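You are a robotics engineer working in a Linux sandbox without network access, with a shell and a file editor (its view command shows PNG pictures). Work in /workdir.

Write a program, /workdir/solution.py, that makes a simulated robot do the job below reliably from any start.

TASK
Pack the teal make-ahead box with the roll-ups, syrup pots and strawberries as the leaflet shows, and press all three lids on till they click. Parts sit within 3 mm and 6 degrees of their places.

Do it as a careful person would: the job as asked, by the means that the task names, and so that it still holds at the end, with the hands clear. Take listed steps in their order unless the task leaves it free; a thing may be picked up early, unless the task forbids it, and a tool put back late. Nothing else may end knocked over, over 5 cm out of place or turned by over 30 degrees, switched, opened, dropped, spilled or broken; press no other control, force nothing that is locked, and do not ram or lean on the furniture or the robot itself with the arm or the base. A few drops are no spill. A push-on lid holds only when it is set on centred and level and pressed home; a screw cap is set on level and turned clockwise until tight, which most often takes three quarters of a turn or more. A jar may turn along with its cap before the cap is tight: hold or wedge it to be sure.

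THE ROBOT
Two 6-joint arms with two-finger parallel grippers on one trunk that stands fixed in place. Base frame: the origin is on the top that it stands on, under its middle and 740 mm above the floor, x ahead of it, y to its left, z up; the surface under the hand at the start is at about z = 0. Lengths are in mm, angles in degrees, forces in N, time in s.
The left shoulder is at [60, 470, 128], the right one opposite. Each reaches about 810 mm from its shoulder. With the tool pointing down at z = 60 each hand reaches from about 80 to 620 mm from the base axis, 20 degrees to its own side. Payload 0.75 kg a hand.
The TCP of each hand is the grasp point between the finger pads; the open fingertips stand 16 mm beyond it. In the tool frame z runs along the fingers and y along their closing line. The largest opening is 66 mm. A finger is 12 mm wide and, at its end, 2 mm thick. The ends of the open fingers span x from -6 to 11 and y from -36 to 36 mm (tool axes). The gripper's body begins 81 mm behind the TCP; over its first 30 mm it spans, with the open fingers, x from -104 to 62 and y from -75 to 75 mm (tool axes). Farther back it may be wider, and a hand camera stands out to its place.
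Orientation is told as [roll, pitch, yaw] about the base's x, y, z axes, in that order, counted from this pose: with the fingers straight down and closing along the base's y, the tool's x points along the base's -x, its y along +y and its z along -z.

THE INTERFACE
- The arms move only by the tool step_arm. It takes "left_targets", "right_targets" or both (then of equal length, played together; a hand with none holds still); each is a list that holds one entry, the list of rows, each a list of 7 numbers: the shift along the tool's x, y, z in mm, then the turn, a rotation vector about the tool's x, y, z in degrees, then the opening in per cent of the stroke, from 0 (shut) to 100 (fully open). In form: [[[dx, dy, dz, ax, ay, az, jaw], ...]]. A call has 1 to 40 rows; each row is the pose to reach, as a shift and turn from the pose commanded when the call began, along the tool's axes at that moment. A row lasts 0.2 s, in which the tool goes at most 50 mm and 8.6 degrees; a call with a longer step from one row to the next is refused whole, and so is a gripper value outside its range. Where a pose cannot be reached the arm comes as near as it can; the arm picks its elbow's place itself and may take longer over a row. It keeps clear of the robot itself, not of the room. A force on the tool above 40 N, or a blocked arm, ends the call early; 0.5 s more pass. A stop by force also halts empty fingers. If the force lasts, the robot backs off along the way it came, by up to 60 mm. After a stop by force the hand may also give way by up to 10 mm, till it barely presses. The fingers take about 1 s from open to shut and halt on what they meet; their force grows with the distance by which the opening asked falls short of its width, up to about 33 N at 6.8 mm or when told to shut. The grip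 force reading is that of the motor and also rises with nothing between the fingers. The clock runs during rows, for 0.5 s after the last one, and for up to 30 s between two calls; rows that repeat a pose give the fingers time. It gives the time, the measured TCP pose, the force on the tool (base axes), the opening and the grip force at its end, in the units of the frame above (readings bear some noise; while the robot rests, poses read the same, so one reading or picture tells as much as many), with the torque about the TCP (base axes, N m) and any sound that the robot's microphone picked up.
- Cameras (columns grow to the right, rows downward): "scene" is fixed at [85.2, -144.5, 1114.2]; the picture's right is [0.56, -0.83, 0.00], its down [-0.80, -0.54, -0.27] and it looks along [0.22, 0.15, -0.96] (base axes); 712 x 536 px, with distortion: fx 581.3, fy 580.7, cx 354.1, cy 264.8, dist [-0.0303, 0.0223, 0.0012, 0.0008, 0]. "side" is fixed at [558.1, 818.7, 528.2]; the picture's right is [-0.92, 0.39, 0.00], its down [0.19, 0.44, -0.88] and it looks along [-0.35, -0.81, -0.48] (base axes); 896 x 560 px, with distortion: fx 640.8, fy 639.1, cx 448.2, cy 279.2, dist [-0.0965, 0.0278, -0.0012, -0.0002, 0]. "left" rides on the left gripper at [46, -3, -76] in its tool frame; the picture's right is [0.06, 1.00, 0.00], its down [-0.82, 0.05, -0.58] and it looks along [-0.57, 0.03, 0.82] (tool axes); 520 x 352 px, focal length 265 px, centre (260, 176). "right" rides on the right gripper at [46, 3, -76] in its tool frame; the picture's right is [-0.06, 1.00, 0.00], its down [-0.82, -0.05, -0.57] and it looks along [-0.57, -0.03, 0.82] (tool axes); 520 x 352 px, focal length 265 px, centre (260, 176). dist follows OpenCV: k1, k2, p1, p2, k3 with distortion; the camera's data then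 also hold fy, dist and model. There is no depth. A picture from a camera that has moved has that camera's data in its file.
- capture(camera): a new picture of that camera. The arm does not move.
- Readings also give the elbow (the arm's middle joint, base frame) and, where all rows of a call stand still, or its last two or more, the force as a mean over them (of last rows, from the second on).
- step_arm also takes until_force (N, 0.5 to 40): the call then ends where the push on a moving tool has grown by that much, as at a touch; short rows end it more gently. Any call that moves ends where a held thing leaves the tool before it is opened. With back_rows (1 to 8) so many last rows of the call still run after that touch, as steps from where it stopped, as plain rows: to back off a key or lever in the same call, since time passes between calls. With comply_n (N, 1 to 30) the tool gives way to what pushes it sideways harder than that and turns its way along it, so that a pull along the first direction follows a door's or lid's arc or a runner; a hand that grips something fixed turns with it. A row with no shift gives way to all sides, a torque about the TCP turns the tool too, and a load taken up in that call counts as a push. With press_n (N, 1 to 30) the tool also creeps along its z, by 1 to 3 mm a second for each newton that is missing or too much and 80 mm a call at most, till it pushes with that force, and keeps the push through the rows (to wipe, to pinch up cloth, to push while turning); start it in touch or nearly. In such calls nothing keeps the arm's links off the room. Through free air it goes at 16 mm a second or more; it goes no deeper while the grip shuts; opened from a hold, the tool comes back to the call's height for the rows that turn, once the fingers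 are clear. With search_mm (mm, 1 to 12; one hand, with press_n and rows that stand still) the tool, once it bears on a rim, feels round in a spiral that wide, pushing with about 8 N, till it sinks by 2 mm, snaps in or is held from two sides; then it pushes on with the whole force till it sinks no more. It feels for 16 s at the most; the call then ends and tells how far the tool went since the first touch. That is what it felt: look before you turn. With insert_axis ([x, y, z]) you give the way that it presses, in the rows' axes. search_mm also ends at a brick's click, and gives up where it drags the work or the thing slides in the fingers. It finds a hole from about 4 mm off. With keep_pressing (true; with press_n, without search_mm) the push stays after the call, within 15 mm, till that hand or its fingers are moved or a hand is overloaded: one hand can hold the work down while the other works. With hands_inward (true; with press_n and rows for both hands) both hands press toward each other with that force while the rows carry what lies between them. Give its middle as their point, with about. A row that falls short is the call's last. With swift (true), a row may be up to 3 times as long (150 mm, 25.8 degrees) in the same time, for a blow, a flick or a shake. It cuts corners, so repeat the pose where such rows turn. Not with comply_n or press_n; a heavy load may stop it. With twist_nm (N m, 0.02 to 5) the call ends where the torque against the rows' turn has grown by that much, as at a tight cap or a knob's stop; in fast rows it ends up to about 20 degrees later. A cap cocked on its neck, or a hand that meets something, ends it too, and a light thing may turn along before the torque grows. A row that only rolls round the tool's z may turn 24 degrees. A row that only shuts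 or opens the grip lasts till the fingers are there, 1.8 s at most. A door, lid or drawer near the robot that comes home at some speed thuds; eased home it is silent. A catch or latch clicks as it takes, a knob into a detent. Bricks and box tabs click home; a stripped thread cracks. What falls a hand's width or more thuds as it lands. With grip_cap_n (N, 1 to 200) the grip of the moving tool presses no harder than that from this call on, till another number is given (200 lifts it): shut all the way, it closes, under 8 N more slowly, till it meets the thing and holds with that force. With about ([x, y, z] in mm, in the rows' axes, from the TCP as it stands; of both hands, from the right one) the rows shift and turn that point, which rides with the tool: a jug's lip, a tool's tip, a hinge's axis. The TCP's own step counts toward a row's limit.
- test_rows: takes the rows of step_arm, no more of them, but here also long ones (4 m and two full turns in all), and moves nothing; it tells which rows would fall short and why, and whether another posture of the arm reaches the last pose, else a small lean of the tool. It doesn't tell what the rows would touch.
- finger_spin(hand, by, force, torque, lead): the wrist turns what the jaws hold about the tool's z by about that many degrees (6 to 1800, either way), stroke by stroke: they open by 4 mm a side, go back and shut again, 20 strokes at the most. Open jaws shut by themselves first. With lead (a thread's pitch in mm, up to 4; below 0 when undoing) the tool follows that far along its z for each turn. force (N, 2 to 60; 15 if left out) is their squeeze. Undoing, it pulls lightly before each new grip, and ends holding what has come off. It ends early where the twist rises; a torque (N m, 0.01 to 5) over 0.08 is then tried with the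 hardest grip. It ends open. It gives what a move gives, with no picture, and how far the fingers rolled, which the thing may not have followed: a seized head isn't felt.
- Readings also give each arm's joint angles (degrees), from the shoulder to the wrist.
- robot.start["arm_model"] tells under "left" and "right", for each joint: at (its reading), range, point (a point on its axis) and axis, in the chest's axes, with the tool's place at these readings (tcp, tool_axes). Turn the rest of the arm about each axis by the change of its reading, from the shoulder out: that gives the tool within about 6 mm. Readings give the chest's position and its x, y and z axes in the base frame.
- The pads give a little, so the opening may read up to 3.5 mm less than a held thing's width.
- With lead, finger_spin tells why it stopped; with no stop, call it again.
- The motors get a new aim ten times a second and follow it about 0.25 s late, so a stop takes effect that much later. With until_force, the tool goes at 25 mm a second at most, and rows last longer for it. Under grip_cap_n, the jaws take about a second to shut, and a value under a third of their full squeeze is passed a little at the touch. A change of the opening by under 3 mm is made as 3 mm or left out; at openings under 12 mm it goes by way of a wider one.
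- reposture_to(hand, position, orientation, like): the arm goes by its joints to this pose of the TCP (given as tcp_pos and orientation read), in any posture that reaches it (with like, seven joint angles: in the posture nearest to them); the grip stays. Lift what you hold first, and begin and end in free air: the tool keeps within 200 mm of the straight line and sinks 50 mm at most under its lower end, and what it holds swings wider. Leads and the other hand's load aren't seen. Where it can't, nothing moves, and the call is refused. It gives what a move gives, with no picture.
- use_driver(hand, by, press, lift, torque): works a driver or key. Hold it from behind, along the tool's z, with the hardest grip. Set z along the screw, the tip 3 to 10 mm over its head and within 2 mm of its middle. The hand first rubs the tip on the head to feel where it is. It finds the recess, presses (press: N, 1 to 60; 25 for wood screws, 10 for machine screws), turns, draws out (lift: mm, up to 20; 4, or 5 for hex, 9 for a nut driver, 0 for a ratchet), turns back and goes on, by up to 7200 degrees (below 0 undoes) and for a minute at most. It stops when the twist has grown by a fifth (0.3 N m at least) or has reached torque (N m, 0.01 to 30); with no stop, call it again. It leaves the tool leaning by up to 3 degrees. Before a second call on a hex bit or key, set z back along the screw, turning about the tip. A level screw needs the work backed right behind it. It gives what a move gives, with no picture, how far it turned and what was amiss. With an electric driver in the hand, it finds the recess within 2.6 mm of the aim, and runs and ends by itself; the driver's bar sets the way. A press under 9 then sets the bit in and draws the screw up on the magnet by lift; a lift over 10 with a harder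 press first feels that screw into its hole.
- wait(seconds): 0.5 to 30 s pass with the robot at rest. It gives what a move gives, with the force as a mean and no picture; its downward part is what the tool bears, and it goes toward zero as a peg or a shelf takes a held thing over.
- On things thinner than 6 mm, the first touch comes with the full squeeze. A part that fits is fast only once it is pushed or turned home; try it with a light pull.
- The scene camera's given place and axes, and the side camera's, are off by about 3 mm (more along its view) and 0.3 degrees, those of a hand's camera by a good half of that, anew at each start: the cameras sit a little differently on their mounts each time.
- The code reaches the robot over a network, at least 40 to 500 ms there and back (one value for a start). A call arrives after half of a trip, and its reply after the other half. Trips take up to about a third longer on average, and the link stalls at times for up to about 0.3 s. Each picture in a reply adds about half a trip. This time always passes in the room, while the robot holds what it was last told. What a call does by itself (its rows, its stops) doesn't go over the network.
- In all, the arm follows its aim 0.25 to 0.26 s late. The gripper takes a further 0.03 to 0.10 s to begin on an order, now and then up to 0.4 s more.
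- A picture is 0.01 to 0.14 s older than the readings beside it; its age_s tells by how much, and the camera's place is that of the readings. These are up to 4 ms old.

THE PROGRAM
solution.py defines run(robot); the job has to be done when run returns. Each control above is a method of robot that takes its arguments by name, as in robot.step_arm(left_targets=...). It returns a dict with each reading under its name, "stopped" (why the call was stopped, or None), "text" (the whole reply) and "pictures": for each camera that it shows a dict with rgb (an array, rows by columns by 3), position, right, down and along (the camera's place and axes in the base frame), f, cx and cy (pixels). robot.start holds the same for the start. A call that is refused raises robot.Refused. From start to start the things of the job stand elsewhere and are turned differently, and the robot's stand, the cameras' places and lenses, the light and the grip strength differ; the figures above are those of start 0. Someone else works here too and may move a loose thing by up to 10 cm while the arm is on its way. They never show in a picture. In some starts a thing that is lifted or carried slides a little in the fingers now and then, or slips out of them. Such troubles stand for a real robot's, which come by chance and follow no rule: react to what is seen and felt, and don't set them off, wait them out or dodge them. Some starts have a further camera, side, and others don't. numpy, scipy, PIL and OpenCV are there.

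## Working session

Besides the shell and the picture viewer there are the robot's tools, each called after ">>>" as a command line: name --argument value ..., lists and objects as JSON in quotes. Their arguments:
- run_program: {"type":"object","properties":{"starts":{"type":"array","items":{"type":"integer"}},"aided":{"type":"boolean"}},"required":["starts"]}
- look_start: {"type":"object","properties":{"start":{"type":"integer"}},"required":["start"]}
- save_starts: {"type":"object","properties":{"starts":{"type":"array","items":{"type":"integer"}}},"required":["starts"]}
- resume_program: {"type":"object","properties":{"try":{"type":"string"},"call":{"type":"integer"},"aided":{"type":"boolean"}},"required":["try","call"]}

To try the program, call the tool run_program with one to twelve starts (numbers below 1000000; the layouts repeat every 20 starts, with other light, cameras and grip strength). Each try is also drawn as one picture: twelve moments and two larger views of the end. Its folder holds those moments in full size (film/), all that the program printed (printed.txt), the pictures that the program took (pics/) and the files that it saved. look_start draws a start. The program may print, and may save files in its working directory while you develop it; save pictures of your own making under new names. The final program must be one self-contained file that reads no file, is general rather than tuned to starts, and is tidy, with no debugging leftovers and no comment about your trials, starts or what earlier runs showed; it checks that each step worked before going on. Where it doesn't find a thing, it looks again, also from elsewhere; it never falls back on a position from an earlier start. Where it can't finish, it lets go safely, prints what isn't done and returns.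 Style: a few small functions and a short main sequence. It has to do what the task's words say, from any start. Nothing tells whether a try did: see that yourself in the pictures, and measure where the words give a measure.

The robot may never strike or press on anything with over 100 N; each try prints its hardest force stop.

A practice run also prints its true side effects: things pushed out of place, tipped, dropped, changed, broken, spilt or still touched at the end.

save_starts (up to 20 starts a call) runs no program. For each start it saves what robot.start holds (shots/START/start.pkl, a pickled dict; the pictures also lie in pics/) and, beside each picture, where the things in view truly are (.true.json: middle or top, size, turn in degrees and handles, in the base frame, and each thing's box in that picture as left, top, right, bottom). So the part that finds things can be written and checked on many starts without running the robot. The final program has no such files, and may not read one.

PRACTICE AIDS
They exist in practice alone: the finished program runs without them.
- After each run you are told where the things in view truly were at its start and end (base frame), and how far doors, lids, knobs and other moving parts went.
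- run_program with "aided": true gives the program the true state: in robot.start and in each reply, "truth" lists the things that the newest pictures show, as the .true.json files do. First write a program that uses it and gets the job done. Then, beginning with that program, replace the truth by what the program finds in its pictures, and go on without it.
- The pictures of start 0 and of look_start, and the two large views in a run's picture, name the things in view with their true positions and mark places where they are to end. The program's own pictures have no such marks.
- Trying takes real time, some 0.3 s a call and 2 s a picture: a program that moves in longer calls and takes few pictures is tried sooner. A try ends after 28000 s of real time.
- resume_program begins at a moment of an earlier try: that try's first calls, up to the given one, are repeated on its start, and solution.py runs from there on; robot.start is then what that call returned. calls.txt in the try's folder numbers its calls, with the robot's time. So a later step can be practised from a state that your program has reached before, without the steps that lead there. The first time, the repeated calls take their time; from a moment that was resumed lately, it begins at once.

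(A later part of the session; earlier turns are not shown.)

>>> run_program --starts '[142,127,129,134,136,138,131,139,137,135,126,128]' --aided true

```text
start 142: the program ran to its end; ended at 1050 s after 599 calls; force stops 0; side effects: none; picture: runs/049_start142/film.png
truly, at the start (base frame, mm): make-ahead box middle [314.0, 85.0, 28.0], turned -93.0 degrees; long divider middle [283.0, -160.0, 27.0], turned -90.0 degrees; short divider middle [243.0, -125.0, 27.0], turned -90.0 degrees; roll-up rack middle [400.0, 489.0, 24.0], turned -90.0 degrees; french toast roll-up middle [474.0, 334.0, 22.0], turned -90.0 degrees; french toast roll-up middle [418.0, 334.0, 22.0], turned -90.0 degrees; french toast roll-up middle [362.0, 334.0, 22.0], turned -90.0 degrees; french toast roll-up middle [306.0, 334.0, 22.0], turned -90.0 degrees; syrup pot middle [250.0, 519.0, 21.0], turned -90.0 degrees; garnish strawberry middle [244.0, 369.0, 21.0], turned -90.0 degrees; syrup pot middle [266.0, 442.0, 21.0], turned -26.0 degrees; garnish strawberry middle [244.0, 294.0, 21.0], turned -90.0 degrees; syrup pot lid middle [104.0, -283.0, 5.0], turned -76.0 degrees; syrup pot lid middle [255.0, -325.0, 9.0], turned -90.0 degrees; make-ahead box lid middle [411.0, -180.0, 18.0], turned 89.0 degrees; roll-up tray middle [356.0, 404.0, 9.0], turned -90.0 degrees
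truly, at the end (base frame, mm): make-ahead box middle [185.0, 80.0, 28.0], turned -89.0 degrees; long divider middle [184.0, 73.0, 27.0], turned -179.0 degrees; short divider middle [185.0, 19.0, 27.0], turned -89.0 degrees; roll-up rack middle [185.0, 135.0, 24.0], turned -89.0 degrees; french toast roll-up middle [210.0, 137.0, 21.0], turned -89.0 degrees; french toast roll-up middle [158.0, 132.0, 21.0], turned -89.0 degrees; french toast roll-up middle [250.0, 137.0, 21.0], turned -89.0 degrees; french toast roll-up middle [121.0, 135.0, 21.0], turned -89.0 degrees; syrup pot middle [139.0, -4.0, 21.0], turned 166.0 degrees; garnish strawberry middle [139.0, 42.0, 20.0], turned -1.0 degrees; syrup pot middle [233.0, -2.0, 21.0], turned -72.0 degrees; garnish strawberry middle [232.0, 44.0, 20.0], turned -17.0 degrees; syrup pot lid middle [233.0, -2.0, 36.0], turned -48.0 degrees; syrup pot lid middle [139.0, -4.0, 35.0], turned -45.0 degrees; make-ahead box lid middle [185.0, 80.0, 63.0], turned 91.0 degrees; roll-up tray middle [356.0, 404.0, 9.0], turned -90.0 degrees
Setback: the strawberry is not where it was
The box is packed and its three lids have clicked.

start 127: the program ran to its end; ended at 533 s after 228 calls; force stops 0; side effects: none; picture: runs/049_start127/film.png
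truly, at the start (base frame, mm): make-ahead box middle [305.0, 90.0, 28.0], turned -14.0 degrees; long divider middle [283.0, -160.0, 27.0], turned -90.0 degrees; short divider middle [243.0, -125.0, 27.0], turned -90.0 degrees; roll-up rack middle [400.0, 482.0, 24.0], turned -89.0 degrees; french toast roll-up middle [476.0, 328.0, 22.0], turned -89.0 degrees; french toast roll-up middle [420.0, 327.0, 22.0], turned -89.0 degrees; french toast roll-up middle [365.0, 326.0, 22.0], turned -89.0 degrees; french toast roll-up middle [309.0, 325.0, 22.0], turned -89.0 degrees; syrup pot middle [258.0, 528.0, 21.0], turned 100.0 degrees; garnish strawberry middle [245.0, 359.0, 21.0], turned -89.0 degrees; syrup pot middle [265.0, 439.0, 21.0], turned 130.0 degrees; garnish strawberry middle [246.0, 284.0, 21.0], turned -89.0 degrees; syrup pot lid middle [113.0, -170.0, 5.0], turned -68.0 degrees; syrup pot lid middle [276.0, -324.0, 9.0], turned 73.0 degrees; make-ahead box lid middle [415.0, -215.0, 18.0], turned -90.0 degrees; roll-up tray middle [357.0, 396.0, 9.0], turned -89.0 degrees
truly, at the end (base frame, mm): make-ahead box middle [197.0, 76.0, 28.0], turned -90.0 degrees; long divider middle [244.0, -508.0, 6.0], turned -140.0 degrees; short divider middle [243.0, -125.0, 27.0], turned -90.0 degrees; roll-up rack middle [400.0, 482.0, 24.0], turned -89.0 degrees; french toast roll-up middle [476.0, 328.0, 22.0], turned -89.0 degrees; french toast roll-up middle [420.0, 328.0, 22.0], turned -89.0 degrees; french toast roll-up middle [364.0, 327.0, 22.0], turned -89.0 degrees; french toast roll-up middle [308.0, 326.0, 22.0], turned -89.0 degrees; syrup pot middle [259.0, 528.0, 21.0], turned 100.0 degrees; garnish strawberry middle [245.0, 360.0, 21.0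], turned -89.0 degrees; syrup pot middle [265.0, 440.0, 21.0], turned 130.0 degrees; garnish strawberry middle [246.0, 285.0, 21.0], turned -89.0 degrees; syrup pot lid middle [113.0, -170.0, 5.0], turned -68.0 degrees; syrup pot lid middle [276.0, -324.0, 9.0], turned 73.0 degrees; make-ahead box lid middle [415.0, -215.0, 18.0], turned -90.0 degrees; roll-up tray middle [356.0, 397.0, 9.0], turned -89.0 degrees
Setback: stopped in row 7 (left hand): the held thing left the tool; the commanded pose is now the measured one
Setback: the long divider is not between the fingers
Setback: the long divider is not where it was
Setback: the long divider is not where it was
Setback: the long divider is not where it was
Setback: the long divider is not where it was
Setback: the long divider is not where it was
Setback: the long divider is not where it was
Setback: the long divider is not where it was
Setback: the long divider is not where it was
Setback: the long divider is not where it was
Setback: the long divider is not where it was
Setback: the long divider is not where it was
Setback: the long divider is not where it was
Setback: the long divider is not where it was
Stopped: the long divider could not be put in place
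Not done: long divider, short divider, rack, roll-up, roll-up, roll-up, roll-up, syrup pot, syrup pot, pot lid, pot lid, strawberry, strawberry, box lid

start 129: the program ran to its end; ended at 1050 s after 626 calls; force stops 0; side effects: none; picture: runs/049_start129/film.png
truly, at the start (base frame, mm): make-ahead box middle [328.0, 100.0, 28.0], turned -89.0 degrees; long divider middle [283.0, -160.0, 27.0], turned -90.0 degrees; short divider middle [243.0, -125.0, 27.0], turned -90.0 degrees; roll-up rack middle [418.0, 449.0, 25.0], turned -97.0 degrees; french toast roll-up middle [484.0, 325.0, 22.0], turned -90.0 degrees; french toast roll-up middle [428.0, 325.0, 22.0], turned -90.0 degrees; french toast roll-up middle [372.0, 325.0, 22.0], turned -90.0 degrees; french toast roll-up middle [316.0, 325.0, 22.0], turned -90.0 degrees; syrup pot middle [260.0, 510.0, 21.0], turned -90.0 degrees; garnish strawberry middle [253.0, 360.0, 21.0], turned -90.0 degrees; syrup pot middle [260.0, 435.0, 21.0], turned -90.0 degrees; garnish strawberry middle [253.0, 285.0, 21.0], turned -90.0 degrees; syrup pot lid middle [140.0, -298.0, 5.0], turned -79.0 degrees; syrup pot lid middle [255.0, -325.0, 9.0], turned -90.0 degrees; make-ahead box lid middle [415.0, -215.0, 18.0], turned -90.0 degrees; roll-up tray middle [365.0, 395.0, 9.0], turned -90.0 degrees
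truly, at the end (base frame, mm): make-ahead box middle [192.0, 79.0, 28.0], turned -90.0 degrees; long divider middle [191.0, 71.0, 27.0], turned 180.0 degrees; short divider middle [192.0, 18.0, 27.0], turned -90.0 degrees; roll-up rack middle [191.0, 132.0, 24.0], turned -89.0 degrees; french toast roll-up middle [216.0, 133.0, 21.0], turned -89.0 degrees; french toast roll-up middle [165.0, 131.0, 21.0], turned -89.0 degrees; french toast roll-up middle [255.0, 134.0, 21.0], turned -89.0 degrees; french toast roll-up middle [126.0, 134.0, 21.0], turned -89.0 degrees; syrup pot middle [144.0, -3.0, 21.0], turned 168.0 degrees; garnish strawberry middle [144.0, 45.0, 15.0], turned -24.0 degrees; syrup pot middle [238.0, -3.0, 21.0], turned -135.0 degrees; garnish strawberry middle [238.0, 42.0, 20.0], turned 1.0 degrees; syrup pot lid middle [238.0, -3.0, 35.0], turned -51.0 degrees; syrup pot lid middle [144.0, -3.0, 35.0], turned -46.0 degrees; make-ahead box lid middle [192.0, 79.0, 63.0], turned -90.0 degrees; roll-up tray middle [365.0, 395.0, 9.0], turned -90.0 degrees
Setback: the strawberry is not where it was
Setback: stopped in row 29 (left hand): the held thing left the tool; the commanded pose is now the measured one
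The box is packed and its three lids have clicked.

start 134: the program ran to its end; ended at 950 s after 585 calls; force stops 0; side effects: none; picture: runs/049_start134/film.png
truly, at the start (base frame, mm): make-ahead box middle [345.0, 90.0, 28.0], turned -90.0 degrees; long divider middle [283.0, -160.0, 27.0], turned -90.0 degrees; short divider middle [243.0, -125.0, 27.0], turned -90.0 degrees; roll-up rack middle [410.0, 480.0, 24.0], turned -90.0 degrees; french toast roll-up middle [484.0, 325.0, 22.0], turned -90.0 degrees; french toast roll-up middle [428.0, 325.0, 22.0], turned -90.0 degrees; french toast roll-up middle [372.0, 325.0, 22.0], turned -90.0 degrees; french toast roll-up middle [316.0, 325.0, 22.0], turned -90.0 degrees; syrup pot middle [260.0, 510.0, 21.0], turned -90.0 degrees; garnish strawberry middle [253.0, 360.0, 21.0], turned -90.0 degrees; syrup pot middle [260.0, 435.0, 21.0], turned -90.0 degrees; garnish strawberry middle [253.0, 285.0, 21.0], turned -90.0 degrees; syrup pot lid middle [74.0, -246.0, 5.0], turned 179.0 degrees; syrup pot lid middle [255.0, -325.0, 9.0], turned -90.0 degrees; make-ahead box lid middle [415.0, -215.0, 18.0], turned -90.0 degrees; roll-up tray middle [365.0, 395.0, 9.0], turned -90.0 degrees
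truly, at the end (base frame, mm): make-ahead box middle [188.0, 77.0, 28.0], turned -91.0 degrees; long divider middle [188.0, 69.0, 27.0], turned 179.0 degrees; short divider middle [188.0, 17.0, 27.0], turned -91.0 degrees; roll-up rack middle [189.0, 132.0, 24.0], turned -91.0 degrees; french toast roll-up middle [215.0, 132.0, 21.0], turned -91.0 degrees; french toast roll-up middle [164.0, 132.0, 21.0], turned -91.0 degrees; french toast roll-up middle [254.0, 131.0, 21.0], turned -91.0 degrees; french toast roll-up middle [124.0, 133.0, 21.0], turned -91.0 degrees; syrup pot middle [141.0, -4.0, 21.0], turned 164.0 degrees; garnish strawberry middle [141.0, 42.0, 20.0], turned -1.0 degrees; syrup pot middle [235.0, -5.0, 21.0], turned -125.0 degrees; garnish strawberry middle [234.0, 41.0, 20.0], turned -1.0 degrees; syrup pot lid middle [235.0, -5.0, 35.0], turned -123.0 degrees; syrup pot lid middle [141.0, -4.0, 35.0], turned -46.0 degrees; make-ahead box lid middle [188.0, 77.0, 62.0], turned -91.0 degrees; roll-up tray middle [365.0, 395.0, 9.0], turned -90.0 degrees
Setback: the syrup pot is not where it was
The box is packed and its three lids have clicked.

start 136: the program ran to its end; ended at 973 s after 544 calls; force stops 0; side effects: none; picture: runs/049_start136/film.png
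truly, at the start (base frame, mm): make-ahead box middle [338.0, 88.0, 28.0], turned -96.0 degrees; long divider middle [283.0, -160.0, 27.0], turned -90.0 degrees; short divider middle [243.0, -125.0, 27.0], turned -90.0 degrees; roll-up rack middle [410.0, 480.0, 24.0], turned -90.0 degrees; french toast roll-up middle [484.0, 325.0, 22.0], turned -90.0 degrees; french toast roll-up middle [428.0, 325.0, 22.0], turned -90.0 degrees; french toast roll-up middle [372.0, 325.0, 22.0], turned -90.0 degrees; french toast roll-up middle [316.0, 325.0, 22.0], turned -90.0 degrees; syrup pot middle [281.0, 517.0, 21.0], turned -117.0 degrees; garnish strawberry middle [253.0, 360.0, 21.0], turned -90.0 degrees; syrup pot middle [260.0, 435.0, 21.0], turned -90.0 degrees; garnish strawberry middle [253.0, 285.0, 21.0], turned -90.0 degrees; syrup pot lid middle [75.0, -299.0, 5.0], turned -66.0 degrees; syrup pot lid middle [247.0, -334.0, 9.0], turned -33.0 degrees; make-ahead box lid middle [415.0, -215.0, 18.0], turned -90.0 degrees; roll-up tray middle [365.0, 395.0, 9.0], turned -90.0 degrees
truly, at the end (base frame, mm): make-ahead box middle [199.0, 78.0, 28.0], turned -91.0 degrees; long divider middle [199.0, 69.0, 27.0], turned 179.0 degrees; short divider middle [198.0, 17.0, 27.0], turned -91.0 degrees; roll-up rack middle [199.0, 133.0, 24.0], turned -90.0 degrees; french toast roll-up middle [224.0, 133.0, 21.0], turned -90.0 degrees; french toast roll-up middle [174.0, 134.0, 21.0], turned -90.0 degrees; french toast roll-up middle [262.0, 133.0, 21.0], turned -90.0 degrees; french toast roll-up middle [134.0, 133.0, 21.0], turned -90.0 degrees; syrup pot middle [151.0, -4.0, 21.0], turned 138.0 degrees; garnish strawberry middle [151.0, 43.0, 20.0], turned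 0.0 degrees; syrup pot middle [245.0, -5.0, 21.0], turned -136.0 degrees; garnish strawberry middle [245.0, 42.0, 20.0], turned 0.0 degrees; syrup pot lid middle [151.0, -4.0, 35.0], turned -96.0 degrees; syrup pot lid middle [244.0, -5.0, 36.0], turned 12.0 degrees; make-ahead box lid middle [199.0, 78.0, 63.0], turned -91.0 degrees; roll-up tray middle [365.0, 395.0, 9.0], turned -90.0 degrees
The box is packed and its three lids have clicked.

start 138: the program ran to its end; ended at 984 s after 556 calls; force stops 0; side effects: none; picture: runs/049_start138/film.png
truly, at the start (base frame, mm): make-ahead box middle [339.0, 92.0, 28.0], turned 7.0 degrees; long divider middle [162.0, -201.0, 23.0], turned -113.0 degrees; short divider middle [243.0, -125.0, 27.0], turned -90.0 degrees; roll-up rack middle [410.0, 480.0, 24.0], turned -90.0 degrees; french toast roll-up middle [484.0, 325.0, 22.0], turned -90.0 degrees; french toast roll-up middle [428.0, 325.0, 22.0], turned -90.0 degrees; french toast roll-up middle [372.0, 325.0, 22.0], turned -90.0 degrees; french toast roll-up middle [316.0, 325.0, 22.0], turned -90.0 degrees; syrup pot middle [260.0, 510.0, 21.0], turned -90.0 degrees; garnish strawberry middle [253.0, 360.0, 21.0], turned -90.0 degrees; syrup pot middle [260.0, 435.0, 21.0], turned -90.0 degrees; garnish strawberry middle [253.0, 285.0, 21.0], turned -90.0 degrees; syrup pot lid middle [245.0, -245.0, 9.0], turned -90.0 degrees; syrup pot lid middle [255.0, -325.0, 9.0], turned -90.0 degrees; make-ahead box lid middle [415.0, -215.0, 18.0], turned -90.0 degrees; roll-up tray middle [365.0, 395.0, 9.0], turned -90.0 degrees
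truly, at the end (base frame, mm): make-ahead box middle [199.0, 79.0, 28.0], turned -90.0 degrees; long divider middle [199.0, 72.0, 27.0], turned 0.0 degrees; short divider middle [198.0, 19.0, 27.0], turned -90.0 degrees; roll-up rack middle [200.0, 135.0, 24.0], turned -90.0 degrees; french toast roll-up middle [225.0, 133.0, 21.0], turned -90.0 degrees; french toast roll-up middle [173.0, 133.0, 21.0], turned -90.0 degrees; french toast roll-up middle [263.0, 133.0, 21.0], turned -90.0 degrees; french toast roll-up middle [135.0, 134.0, 21.0], turned -90.0 degrees; syrup pot middle [152.0, -3.0, 21.0], turned 164.0 degrees; garnish strawberry middle [152.0, 43.0, 20.0], turned 0.0 degrees; syrup pot middle [245.0, -4.0, 21.0], turned -136.0 degrees; garnish strawberry middle [245.0, 43.0, 20.0], turned 0.0 degrees; syrup pot lid middle [246.0, -3.0, 36.0], turned -76.0 degrees; syrup pot lid middle [152.0, -3.0, 35.0], turned -45.0 degrees; make-ahead box lid middle [199.0, 79.0, 62.0], turned -90.0 degrees; roll-up tray middle [365.0, 395.0, 9.0], turned -90.0 degrees
The box is packed and its three lids have clicked.

start 131: the program ran to its end; ended at 901 s after 551 calls; force stops 0; side effects: none; picture: runs/049_start131/film.png
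truly, at the start (base frame, mm): make-ahead box middle [372.0, -2.0, 28.0], turned -97.0 degrees; long divider middle [283.0, -260.0, 27.0], turned -90.0 degrees; short divider middle [243.0, -225.0, 27.0], turned -90.0 degrees; roll-up rack middle [405.0, 398.0, 24.0], turned -89.0 degrees; french toast roll-up middle [481.0, 245.0, 22.0], turned -89.0 degrees; french toast roll-up middle [426.0, 244.0, 22.0], turned -89.0 degrees; french toast roll-up middle [370.0, 243.0, 22.0], turned -89.0 degrees; french toast roll-up middle [314.0, 242.0, 22.0], turned -89.0 degrees; syrup pot middle [255.0, 426.0, 21.0], turned -89.0 degrees; garnish strawberry middle [250.0, 275.0, 21.0], turned -89.0 degrees; syrup pot middle [276.0, 364.0, 21.0], turned -61.0 degrees; garnish strawberry middle [252.0, 200.0, 21.0], turned -89.0 degrees; syrup pot lid middle [59.0, -339.0, 5.0], turned 138.0 degrees; syrup pot lid middle [266.0, -430.0, 9.0], turned -121.0 degrees; make-ahead box lid middle [415.0, -315.0, 18.0], turned -90.0 degrees; roll-up tray middle [362.0, 312.0, 9.0], turned -89.0 degrees
truly, at the end (base frame, mm): make-ahead box middle [189.0, 13.0, 28.0], turned -90.0 degrees; long divider middle [189.0, 5.0, 27.0], turned 0.0 degrees; short divider middle [189.0, -48.0, 27.0], turned -90.0 degrees; roll-up rack middle [188.0, 68.0, 24.0], turned -90.0 degrees; french toast roll-up middle [213.0, 68.0, 21.0], turned -90.0 degrees; french toast roll-up middle [163.0, 70.0, 21.0], turned -90.0 degrees; french toast roll-up middle [251.0, 69.0, 21.0], turned -90.0 degrees; french toast roll-up middle [123.0, 69.0, 21.0], turned -90.0 degrees; syrup pot middle [143.0, -71.0, 21.0], turned -134.0 degrees; garnish strawberry middle [142.0, -24.0, 20.0], turned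 1.0 degrees; syrup pot middle [235.0, -70.0, 21.0], turned -45.0 degrees; garnish strawberry middle [236.0, -22.0, 20.0], turned 3.0 degrees; syrup pot lid middle [235.0, -70.0, 36.0], turned 153.0 degrees; syrup pot lid middle [143.0, -71.0, 35.0], turned -58.0 degrees; make-ahead box lid middle [189.0, 13.0, 63.0], turned -90.0 degrees; box lid tray middle [365.0, -315.0, 8.0], turned -90.0 degrees
The box is packed and its three lids have clicked.

start 139: the program ran to its end; ended at 976 s after 550 calls; force stops 0; side effects: none; picture: runs/049_start139/film.png
truly, at the start (base frame, mm): make-ahead box middle [299.0, -30.0, 28.0], turned 3.0 degrees; long divider middle [283.0, -260.0, 27.0], turned -90.0 degrees; short divider middle [243.0, -225.0, 27.0], turned -90.0 degrees; roll-up rack middle [410.0, 380.0, 24.0], turned -90.0 degrees; french toast roll-up middle [484.0, 225.0, 22.0], turned -90.0 degrees; french toast roll-up middle [428.0, 225.0, 22.0], turned -90.0 degrees; french toast roll-up middle [372.0, 225.0, 22.0], turned -90.0 degrees; french toast roll-up middle [316.0, 225.0, 22.0], turned -90.0 degrees; syrup pot middle [260.0, 410.0, 21.0], turned -90.0 degrees; garnish strawberry middle [253.0, 260.0, 21.0], turned -90.0 degrees; syrup pot middle [260.0, 335.0, 21.0], turned -90.0 degrees; garnish strawberry middle [253.0, 185.0, 21.0], turned -90.0 degrees; syrup pot lid middle [94.0, -338.0, 5.0], turned -48.0 degrees; syrup pot lid middle [255.0, -425.0, 9.0], turned -90.0 degrees; make-ahead box lid middle [415.0, -315.0, 18.0], turned -90.0 degrees; make-ahead box leaflet middle [630.0, -10.0, 133.0], turned -90.0 degrees
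truly, at the end (base frame, mm): make-ahead box middle [187.0, 6.0, 28.0], turned -91.0 degrees; long divider middle [187.0, -2.0, 27.0], turned 179.0 degrees; short divider middle [186.0, -55.0, 27.0], turned -91.0 degrees; roll-up rack middle [187.0, 61.0, 24.0], turned -91.0 degrees; french toast roll-up middle [212.0, 62.0, 21.0], turned -91.0 degrees; french toast roll-up middle [160.0, 62.0, 21.0], turned -91.0 degrees; french toast roll-up middle [250.0, 61.0, 21.0], turned -91.0 degrees; french toast roll-up middle [122.0, 63.0, 21.0], turned -91.0 degrees; syrup pot middle [138.0, -76.0, 21.0], turned -103.0 degrees; garnish strawberry middle [140.0, -30.0, 20.0], turned 0.0 degrees; syrup pot middle [232.0, -77.0, 21.0], turned -41.0 degrees; garnish strawberry middle [233.0, -28.0, 20.0], turned 2.0 degrees; syrup pot lid middle [232.0, -77.0, 36.0], turned 28.0 degrees; syrup pot lid middle [138.0, -76.0, 35.0], turned -29.0 degrees; make-ahead box lid middle [187.0, 6.0, 62.0], turned -91.0 degrees; box lid tray middle [365.0, -315.0, 8.0], turned -90.0 degrees
The box is packed and its three lids have clicked.

start 137: the program ran to its end; ended at 1153 s after 566 calls; force stops 0; side effects: none; picture: runs/049_start137/film.png
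truly, at the start (base frame, mm): make-ahead box middle [348.0, -3.0, 28.0], turned -1.0 degrees; long divider middle [205.0, -293.0, 23.0], turned 92.0 degrees; short divider middle [243.0, -225.0, 27.0], turned -90.0 degrees; roll-up rack middle [410.0, 380.0, 24.0], turned -90.0 degrees; french toast roll-up middle [484.0, 225.0, 22.0], turned -90.0 degrees; french toast roll-up middle [428.0, 225.0, 22.0], turned -90.0 degrees; french toast roll-up middle [372.0, 225.0, 22.0], turned -90.0 degrees; french toast roll-up middle [316.0, 225.0, 22.0], turned -90.0 degrees; syrup pot middle [260.0, 410.0, 21.0], turned -90.0 degrees; garnish strawberry middle [253.0, 260.0, 21.0], turned -90.0 degrees; syrup pot middle [260.0, 335.0, 21.0], turned -90.0 degrees; garnish strawberry middle [253.0, 185.0, 21.0], turned -90.0 degrees; syrup pot lid middle [100.0, -339.0, 5.0], turned -159.0 degrees; syrup pot lid middle [255.0, -425.0, 9.0], turned -90.0 degrees; make-ahead box lid middle [415.0, -315.0, 18.0], turned -90.0 degrees; roll-up tray middle [365.0, 295.0, 9.0], turned -90.0 degrees
truly, at the end (base frame, mm): make-ahead box middle [188.0, 5.0, 28.0], turned -90.0 degrees; long divider middle [188.0, -3.0, 27.0], turned 0.0 degrees; short divider middle [188.0, -55.0, 27.0], turned -91.0 degrees; roll-up rack middle [189.0, 60.0, 24.0], turned -91.0 degrees; french toast roll-up middle [215.0, 59.0, 21.0], turned 89.0 degrees; french toast roll-up middle [162.0, 60.0, 21.0], turned -91.0 degrees; french toast roll-up middle [252.0, 60.0, 21.0], turned -91.0 degrees; french toast roll-up middle [124.0, 60.0, 21.0], turned -91.0 degrees; syrup pot middle [141.0, -78.0, 21.0], turned -137.0 degrees; garnish strawberry middle [142.0, -32.0, 20.0], turned 0.0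 degrees; syrup pot middle [234.0, -79.0, 21.0], turned -44.0 degrees; garnish strawberry middle [234.0, -32.0, 20.0], turned -2.0 degrees; syrup pot lid middle [234.0, -79.0, 36.0], turned -84.0 degrees; syrup pot lid middle [141.0, -77.0, 36.0], turned -31.0 degrees; make-ahead box lid middle [189.0, 5.0, 63.0], turned -90.0 degrees; box lid tray middle [367.0, -315.0, 8.0], turned -90.0 degrees
Setback: the pot lid is not between the fingers
The box is packed and its three lids have clicked.

start 135: the program ran to its end; ended at 1224 s after 744 calls; force stops 0; side effects: bb lid is still touched; picture: runs/049_start135/film.png
truly, at the start (base frame, mm): make-ahead box middle [336.0, -10.0, 28.0], turned -84.0 degrees; long divider middle [283.0, -260.0, 27.0], turned -90.0 degrees; short divider middle [243.0, -225.0, 27.0], turned -90.0 degrees; roll-up rack middle [410.0, 380.0, 24.0], turned -90.0 degrees; french toast roll-up middle [484.0, 225.0, 22.0], turned -90.0 degrees; french toast roll-up middle [428.0, 225.0, 22.0], turned -90.0 degrees; french toast roll-up middle [372.0, 225.0, 22.0], turned -90.0 degrees; french toast roll-up middle [316.0, 225.0, 22.0], turned -90.0 degrees; syrup pot middle [254.0, 420.0, 21.0], turned -49.0 degrees; garnish strawberry middle [253.0, 260.0, 21.0], turned -90.0 degrees; syrup pot middle [260.0, 335.0, 21.0], turned -90.0 degrees; garnish strawberry middle [253.0, 185.0, 21.0], turned -90.0 degrees; syrup pot lid middle [132.0, -354.0, 5.0], turned 161.0 degrees; syrup pot lid middle [255.0, -425.0, 9.0], turned -90.0 degrees; make-ahead box lid middle [415.0, -315.0, 18.0], turned -90.0 degrees; roll-up tray middle [365.0, 295.0, 9.0], turned -90.0 degrees
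truly, at the end (base frame, mm): make-ahead box middle [187.0, 19.0, 28.0], turned -90.0 degrees; long divider middle [188.0, 11.0, 27.0], turned 0.0 degrees; short divider middle [187.0, -42.0, 27.0], turned -90.0 degrees; roll-up rack middle [186.0, 74.0, 24.0], turned -90.0 degrees; french toast roll-up middle [213.0, 73.0, 21.0], turned 90.0 degrees; french toast roll-up middle [160.0, 75.0, 21.0], turned -89.0 degrees; french toast roll-up middle [250.0, 76.0, 21.0], turned -90.0 degrees; french toast roll-up middle [122.0, 76.0, 21.0], turned -90.0 degrees; syrup pot middle [141.0, -63.0, 21.0], turned -112.0 degrees; garnish strawberry middle [141.0, -17.0, 20.0], turned -18.0 degrees; syrup pot middle [235.0, -63.0, 21.0], turned -62.0 degrees; garnish strawberry middle [235.0, -17.0, 20.0], turned -1.0 degrees; syrup pot lid middle [235.0, -63.0, 36.0], turned -108.0 degrees; syrup pot lid middle [141.0, -63.0, 35.0], turned -23.0 degrees; make-ahead box lid middle [235.0, 495.0, 231.0], turned -50.0 degrees; box lid tray middle [365.0, -315.0, 8.0], turned -90.0 degrees
Setback: the box is not where it was
Setback: the roll-up does not go in
Setback: the fingers do not get round the strawberry
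The box is packed and its three lids have clicked.

start 126: the program ran to its end; ended at 1169 s after 611 calls; force stops 0; side effects: none; picture: runs/049_start126/film.png
truly, at the start (base frame, mm): make-ahead box middle [367.0, -14.0, 28.0], turned -90.0 degrees; long divider middle [113.0, -264.0, 23.0], turned -69.0 degrees; short divider middle [243.0, -225.0, 27.0], turned -90.0 degrees; roll-up rack middle [391.0, 386.0, 24.0], turned -86.0 degrees; french toast roll-up middle [475.0, 236.0, 22.0], turned -86.0 degrees; french toast roll-up middle [419.0, 232.0, 22.0], turned -86.0 degrees; french toast roll-up middle [363.0, 229.0, 22.0], turned -86.0 degrees; french toast roll-up middle [307.0, 225.0, 22.0], turned -86.0 degrees; syrup pot middle [240.0, 407.0, 21.0], turned -86.0 degrees; garnish strawberry middle [242.0, 256.0, 21.0], turned -86.0 degrees; syrup pot middle [264.0, 330.0, 21.0], turned -148.0 degrees; garnish strawberry middle [247.0, 182.0, 21.0], turned -86.0 degrees; syrup pot lid middle [245.0, -345.0, 9.0], turned -90.0 degrees; syrup pot lid middle [272.0, -441.0, 9.0], turned -143.0 degrees; make-ahead box lid middle [415.0, -315.0, 18.0], turned -90.0 degrees; roll-up tray middle [352.0, 298.0, 9.0], turned -86.0 degrees
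truly, at the end (base frame, mm): make-ahead box middle [200.0, 2.0, 28.0], turned -90.0 degrees; long divider middle [200.0, -6.0, 27.0], turned -180.0 degrees; short divider middle [200.0, -60.0, 27.0], turned -90.0 degrees; roll-up rack middle [199.0, 56.0, 24.0], turned -90.0 degrees; french toast roll-up middle [224.0, 57.0, 21.0], turned -89.0 degrees; french toast roll-up middle [175.0, 56.0, 21.0], turned -90.0 degrees; french toast roll-up middle [262.0, 58.0, 21.0], turned -90.0 degrees; french toast roll-up middle [135.0, 56.0, 21.0], turned -89.0 degrees; syrup pot middle [153.0, -82.0, 21.0], turned -88.0 degrees; garnish strawberry middle [154.0, -35.0, 20.0], turned 0.0 degrees; syrup pot middle [247.0, -81.0, 21.0], turned -167.0 degrees; garnish strawberry middle [246.0, -34.0, 20.0], turned -5.0 degrees; syrup pot lid middle [247.0, -81.0, 36.0], turned -22.0 degrees; syrup pot lid middle [153.0, -83.0, 36.0], turned -65.0 degrees; make-ahead box lid middle [200.0, 2.0, 62.0], turned -90.0 degrees; box lid tray middle [365.0, -315.0, 8.0], turned -90.0 degrees
Setback: the syrup pot is not where it was
The box is packed and its three lids have clicked.

start 128: the program ran to its end; ended at 1196 s after 632 calls; force stops 0; side effects: none; picture: runs/049_start128/film.png
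truly, at the start (base frame, mm): make-ahead box middle [363.0, -12.0, 28.0], turned -23.0 degrees; long divider middle [283.0, -260.0, 27.0], turned -90.0 degrees; short divider middle [243.0, -225.0, 27.0], turned -90.0 degrees; roll-up rack middle [410.0, 380.0, 24.0], turned -90.0 degrees; french toast roll-up middle [484.0, 225.0, 22.0], turned -90.0 degrees; french toast roll-up middle [428.0, 225.0, 22.0], turned -90.0 degrees; french toast roll-up middle [372.0, 225.0, 22.0], turned -90.0 degrees; french toast roll-up middle [316.0, 225.0, 22.0], turned -90.0 degrees; syrup pot middle [260.0, 410.0, 21.0], turned -90.0 degrees; garnish strawberry middle [253.0, 260.0, 21.0], turned -90.0 degrees; syrup pot middle [260.0, 335.0, 21.0], turned -90.0 degrees; garnish strawberry middle [253.0, 185.0, 21.0], turned -90.0 degrees; syrup pot lid middle [53.0, -272.0, 5.0], turned 47.0 degrees; syrup pot lid middle [255.0, -425.0, 9.0], turned -90.0 degrees; make-ahead box lid middle [415.0, -315.0, 18.0], turned -90.0 degrees; roll-up tray middle [365.0, 295.0, 9.0], turned -90.0 degrees
truly, at the end (base frame, mm): make-ahead box middle [295.0, 564.0, 35.0], turned -50.0 degrees; long divider middle [299.0, 558.0, 34.0], turned 40.0 degrees; short divider middle [343.0, 529.0, 37.0], turned -69.0 degrees; roll-up rack middle [256.0, 606.0, 29.0], turned -50.0 degrees; french toast roll-up middle [276.0, 621.0, 25.0], turned 130.0 degrees; french toast roll-up middle [239.0, 587.0, 26.0], turned -50.0 degrees; french toast roll-up middle [313.0, 639.0, 29.0], turned -49.0 degrees; french toast roll-up middle [208.0, 564.0, 28.0], turned -50.0 degrees; syrup pot middle [312.0, 478.0, 40.0], turned 3.0 degrees; garnish strawberry middle [317.0, 537.0, 28.0], turned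 -172.0 degrees; syrup pot middle [385.0, 532.0, 29.0], turned -101.0 degrees; garnish strawberry middle [359.0, 572.0, 27.0], turned 169.0 degrees; syrup pot lid middle [385.0, 533.0, 45.0], turned 98.0 degrees; syrup pot lid middle [312.0, 463.0, 40.0], turned 179.0 degrees; make-ahead box lid middle [415.0, -315.0, 18.0], turned -90.0 degrees; box lid tray middle [365.0, -315.0, 8.0], turned -90.0 degrees
Setback: the box is not where it was
Setback: the box is not where it was
Setback: the strawberry is not where it was
Setback: the strawberry is not where it was
Setback: the strawberry is not where it was
Setback: stopped in row 5 (left hand): the force on the tool changed by as much as was asked; the commanded pose now lies on the row's line, as far along as the tool got
Setback: the strawberry is not where it was
Stopped: the strawberry is nowhere to be seen
Not done: strawberry, box lid
```

```bash
cd /workdir; ls dev dev/src; wc -l dev/src/*; grep -l leant runs/049*/trace.txt; python3 dev/score.py 049
```

```text
dev:
b1.py
berry.py
berrytrue.py
bias.py
breach.py
btilt.py
byaw.py
c1.py
c2.py
cal55.py
caldata.py
calfit.py
calrep.py
calres.py
cap.py
case.py
cases.py
checks.py
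creep.py
creep2.py
creep3.py
dbg.py
drift.py
e1.py
e2.py
e3.py
e4.py
e5.py
e6.py
ed.py
elb.py
elb2.py
elb3.py
elb4.py
er.py
ex1.py
ex2.py
ex3.py
ex4.py
ex_creep.py
ex_off.py
ex_roll.py
ex_roll2.py
exlib.py
exp_berry.py
exp_drop.py
f1.py
final.py
fit.py
graze.py
h2.py
h3.py
h4.py
h5.py
heap.py
heldno.py
heldroll.py
heldtrue.py
hints.py
inbox.py
inbox2.py
inner.py
ins.py
jl.py
k1.py
k2.py
k3.py
k4.py
kin_test.py
lag.py
lag2.py
lag3.py
leaf.py
leaf2.py
leaf3.py
leaf4.py
leaf5.py
lv.py
minx.py
mk.sh
mountdiff.py
multi.py
multi2.py
old
ortho.py
ortho2.py
ortho3.py
ov.py
p1.py
p125.py
p2.py
p3.py
p4.py
plot.py
potdbg.py
potpic.py
pots.py
pots2.py
pots3.py
pots4.py
q1.py
q2.py
q3.py
q4.py
q5.py
q6.py
r1.py
r2.py
r3.py
r4.py
reachmap.py
rebuild.py
recall.py
relbias.py
release.py
replay.py
rev.py
rolldata.py
rollgrip.py
rolltint.py
rolltrue.py
rollx.py
rolly.py
s1.py
s2.py
s3.py
scene.py
score.py
seen.py
seg.sh
settle.py
settle2.py
sheet.py
slide2.py
slide3.py
slides.py
src
src_043
src_044
src_047
stats.py
story.py
sum.py
surv.py
surv2.py
survey.py
t1.py
t10.py
t11.py
t12.py
t13.py
t14.py
t15.py
t2.py
t3.py
t4.py
t5.py
t6.py
t7.py
t8.py
t9.py
tint2.py
tint3.py
tints.py
tool.py
tp.py
tr.sh
tray.py
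tray2.py
v0.py
why.py
wig.py
x1.py
x2.py

dev/src:
a_geometry.py
b_vision.py
c_parts.py
d_belief.py
e_arm.py
f_room.py
g_job.py
  172 dev/src/a_geometry.py
  215 dev/src/b_vision.py
  216 dev/src/c_parts.py
   70 dev/src/d_belief.py
  243 dev/src/e_arm.py
  281 dev/src/f_room.py
  559 dev/src/g_job.py
 1756 total
049_start126  divid: 1.4 divid: 1.0 rack: 0.7 roll-: 2.0 1.3 2.9! 0.3 pot: 1.6 1.0 lid: 1.3 1.6 straw: 1.0 0.1/-5° lid: 1.0
049_start127  divid: 577.9/40°! divid: 147.6! rack: 406.1! roll-: 292.0! 253.6! 222.0! 201.2! pot: 535.0! 447.3! lid: 167.3! 318.8! straw: 320.1/-89°! 245.1/-89°! lid: 363.6!
049_start128  divid: 1.1 divid: 14.6/-19°! rack: 4.1! roll-: 4.3! 2.1 8.7! 3.0! pot: 7.6! 1.4 lid: 2.3 7.4! straw: 46.5/-32°! 7.3/-51°! lid: 887.2/-40°!
049_start129  divid: 1.0 divid: 0.3 rack: 1.6 roll-: 2.1 2.3 1.3 2.0 pot: 1.3 1.3 lid: 1.3 1.3 straw: 2.3/-24°! 1.3 lid: 2.2
049_start131  divid: 0.0 divid: 0.3 rack: 1.2 roll-: 2.2 2.7! 2.7! 2.5 pot: 1.6 1.0 lid: 1.0 1.6 straw: 0.9 1.1 lid: 1.4
049_start134  divid: 0.1 divid: 1.1 rack: 0.7 roll-: 0.2 1.4 1.2 1.0 pot: 1.4 0.8 lid: 0.8 1.4 straw: 0.8 0.4 lid: 0.0
049_start135  divid: 1.1 divid: 0.3 rack: 1.2 roll-: 0.8 2.9! 3.0! 2.7! pot: 0.4 0.8 lid: 1.7 0.4 straw: 0.7/-18°! 0.6 lid: 1.4
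049_start136  divid: 1.0 divid: 0.3 rack: 1.2 roll-: 2.4 1.3 2.8! 1.9 pot: 0.4 0.8 lid: 0.4 0.8 straw: 0.5 1.0 lid: 2.2
049_start137  divid: 0.0 divid: 0.7 rack: 1.2 roll-: 0.9 0.7 0.7 0.7 pot: 0.2 1.6 lid: 1.6 0.8 straw: 1.3 1.3 lid: 1.0
049_start138  divid: 1.0 divid: 1.2 rack: 1.2 roll-: 0.3 0.3 1.3 0.7 pot: 0.8 1.0 lid: 1.0 0.8 straw: 0.1 1.0 lid: 1.0
049_start139  divid: 0.1 divid: 0.3 rack: 1.2 roll-: 2.4 1.9 2.8! 2.4 pot: 0.6 0.7 lid: 0.7 0.6 straw: 1.0 2.9! lid: 0.0
049_start142  divid: 1.5 divid: 1.1 rack: 1.2 roll-: 2.3 1.8 2.4 2.1 pot: 0.6 0.4 lid: 0.4 0.6 straw: 1.1 1.0/-18°! lid: 1.0
```

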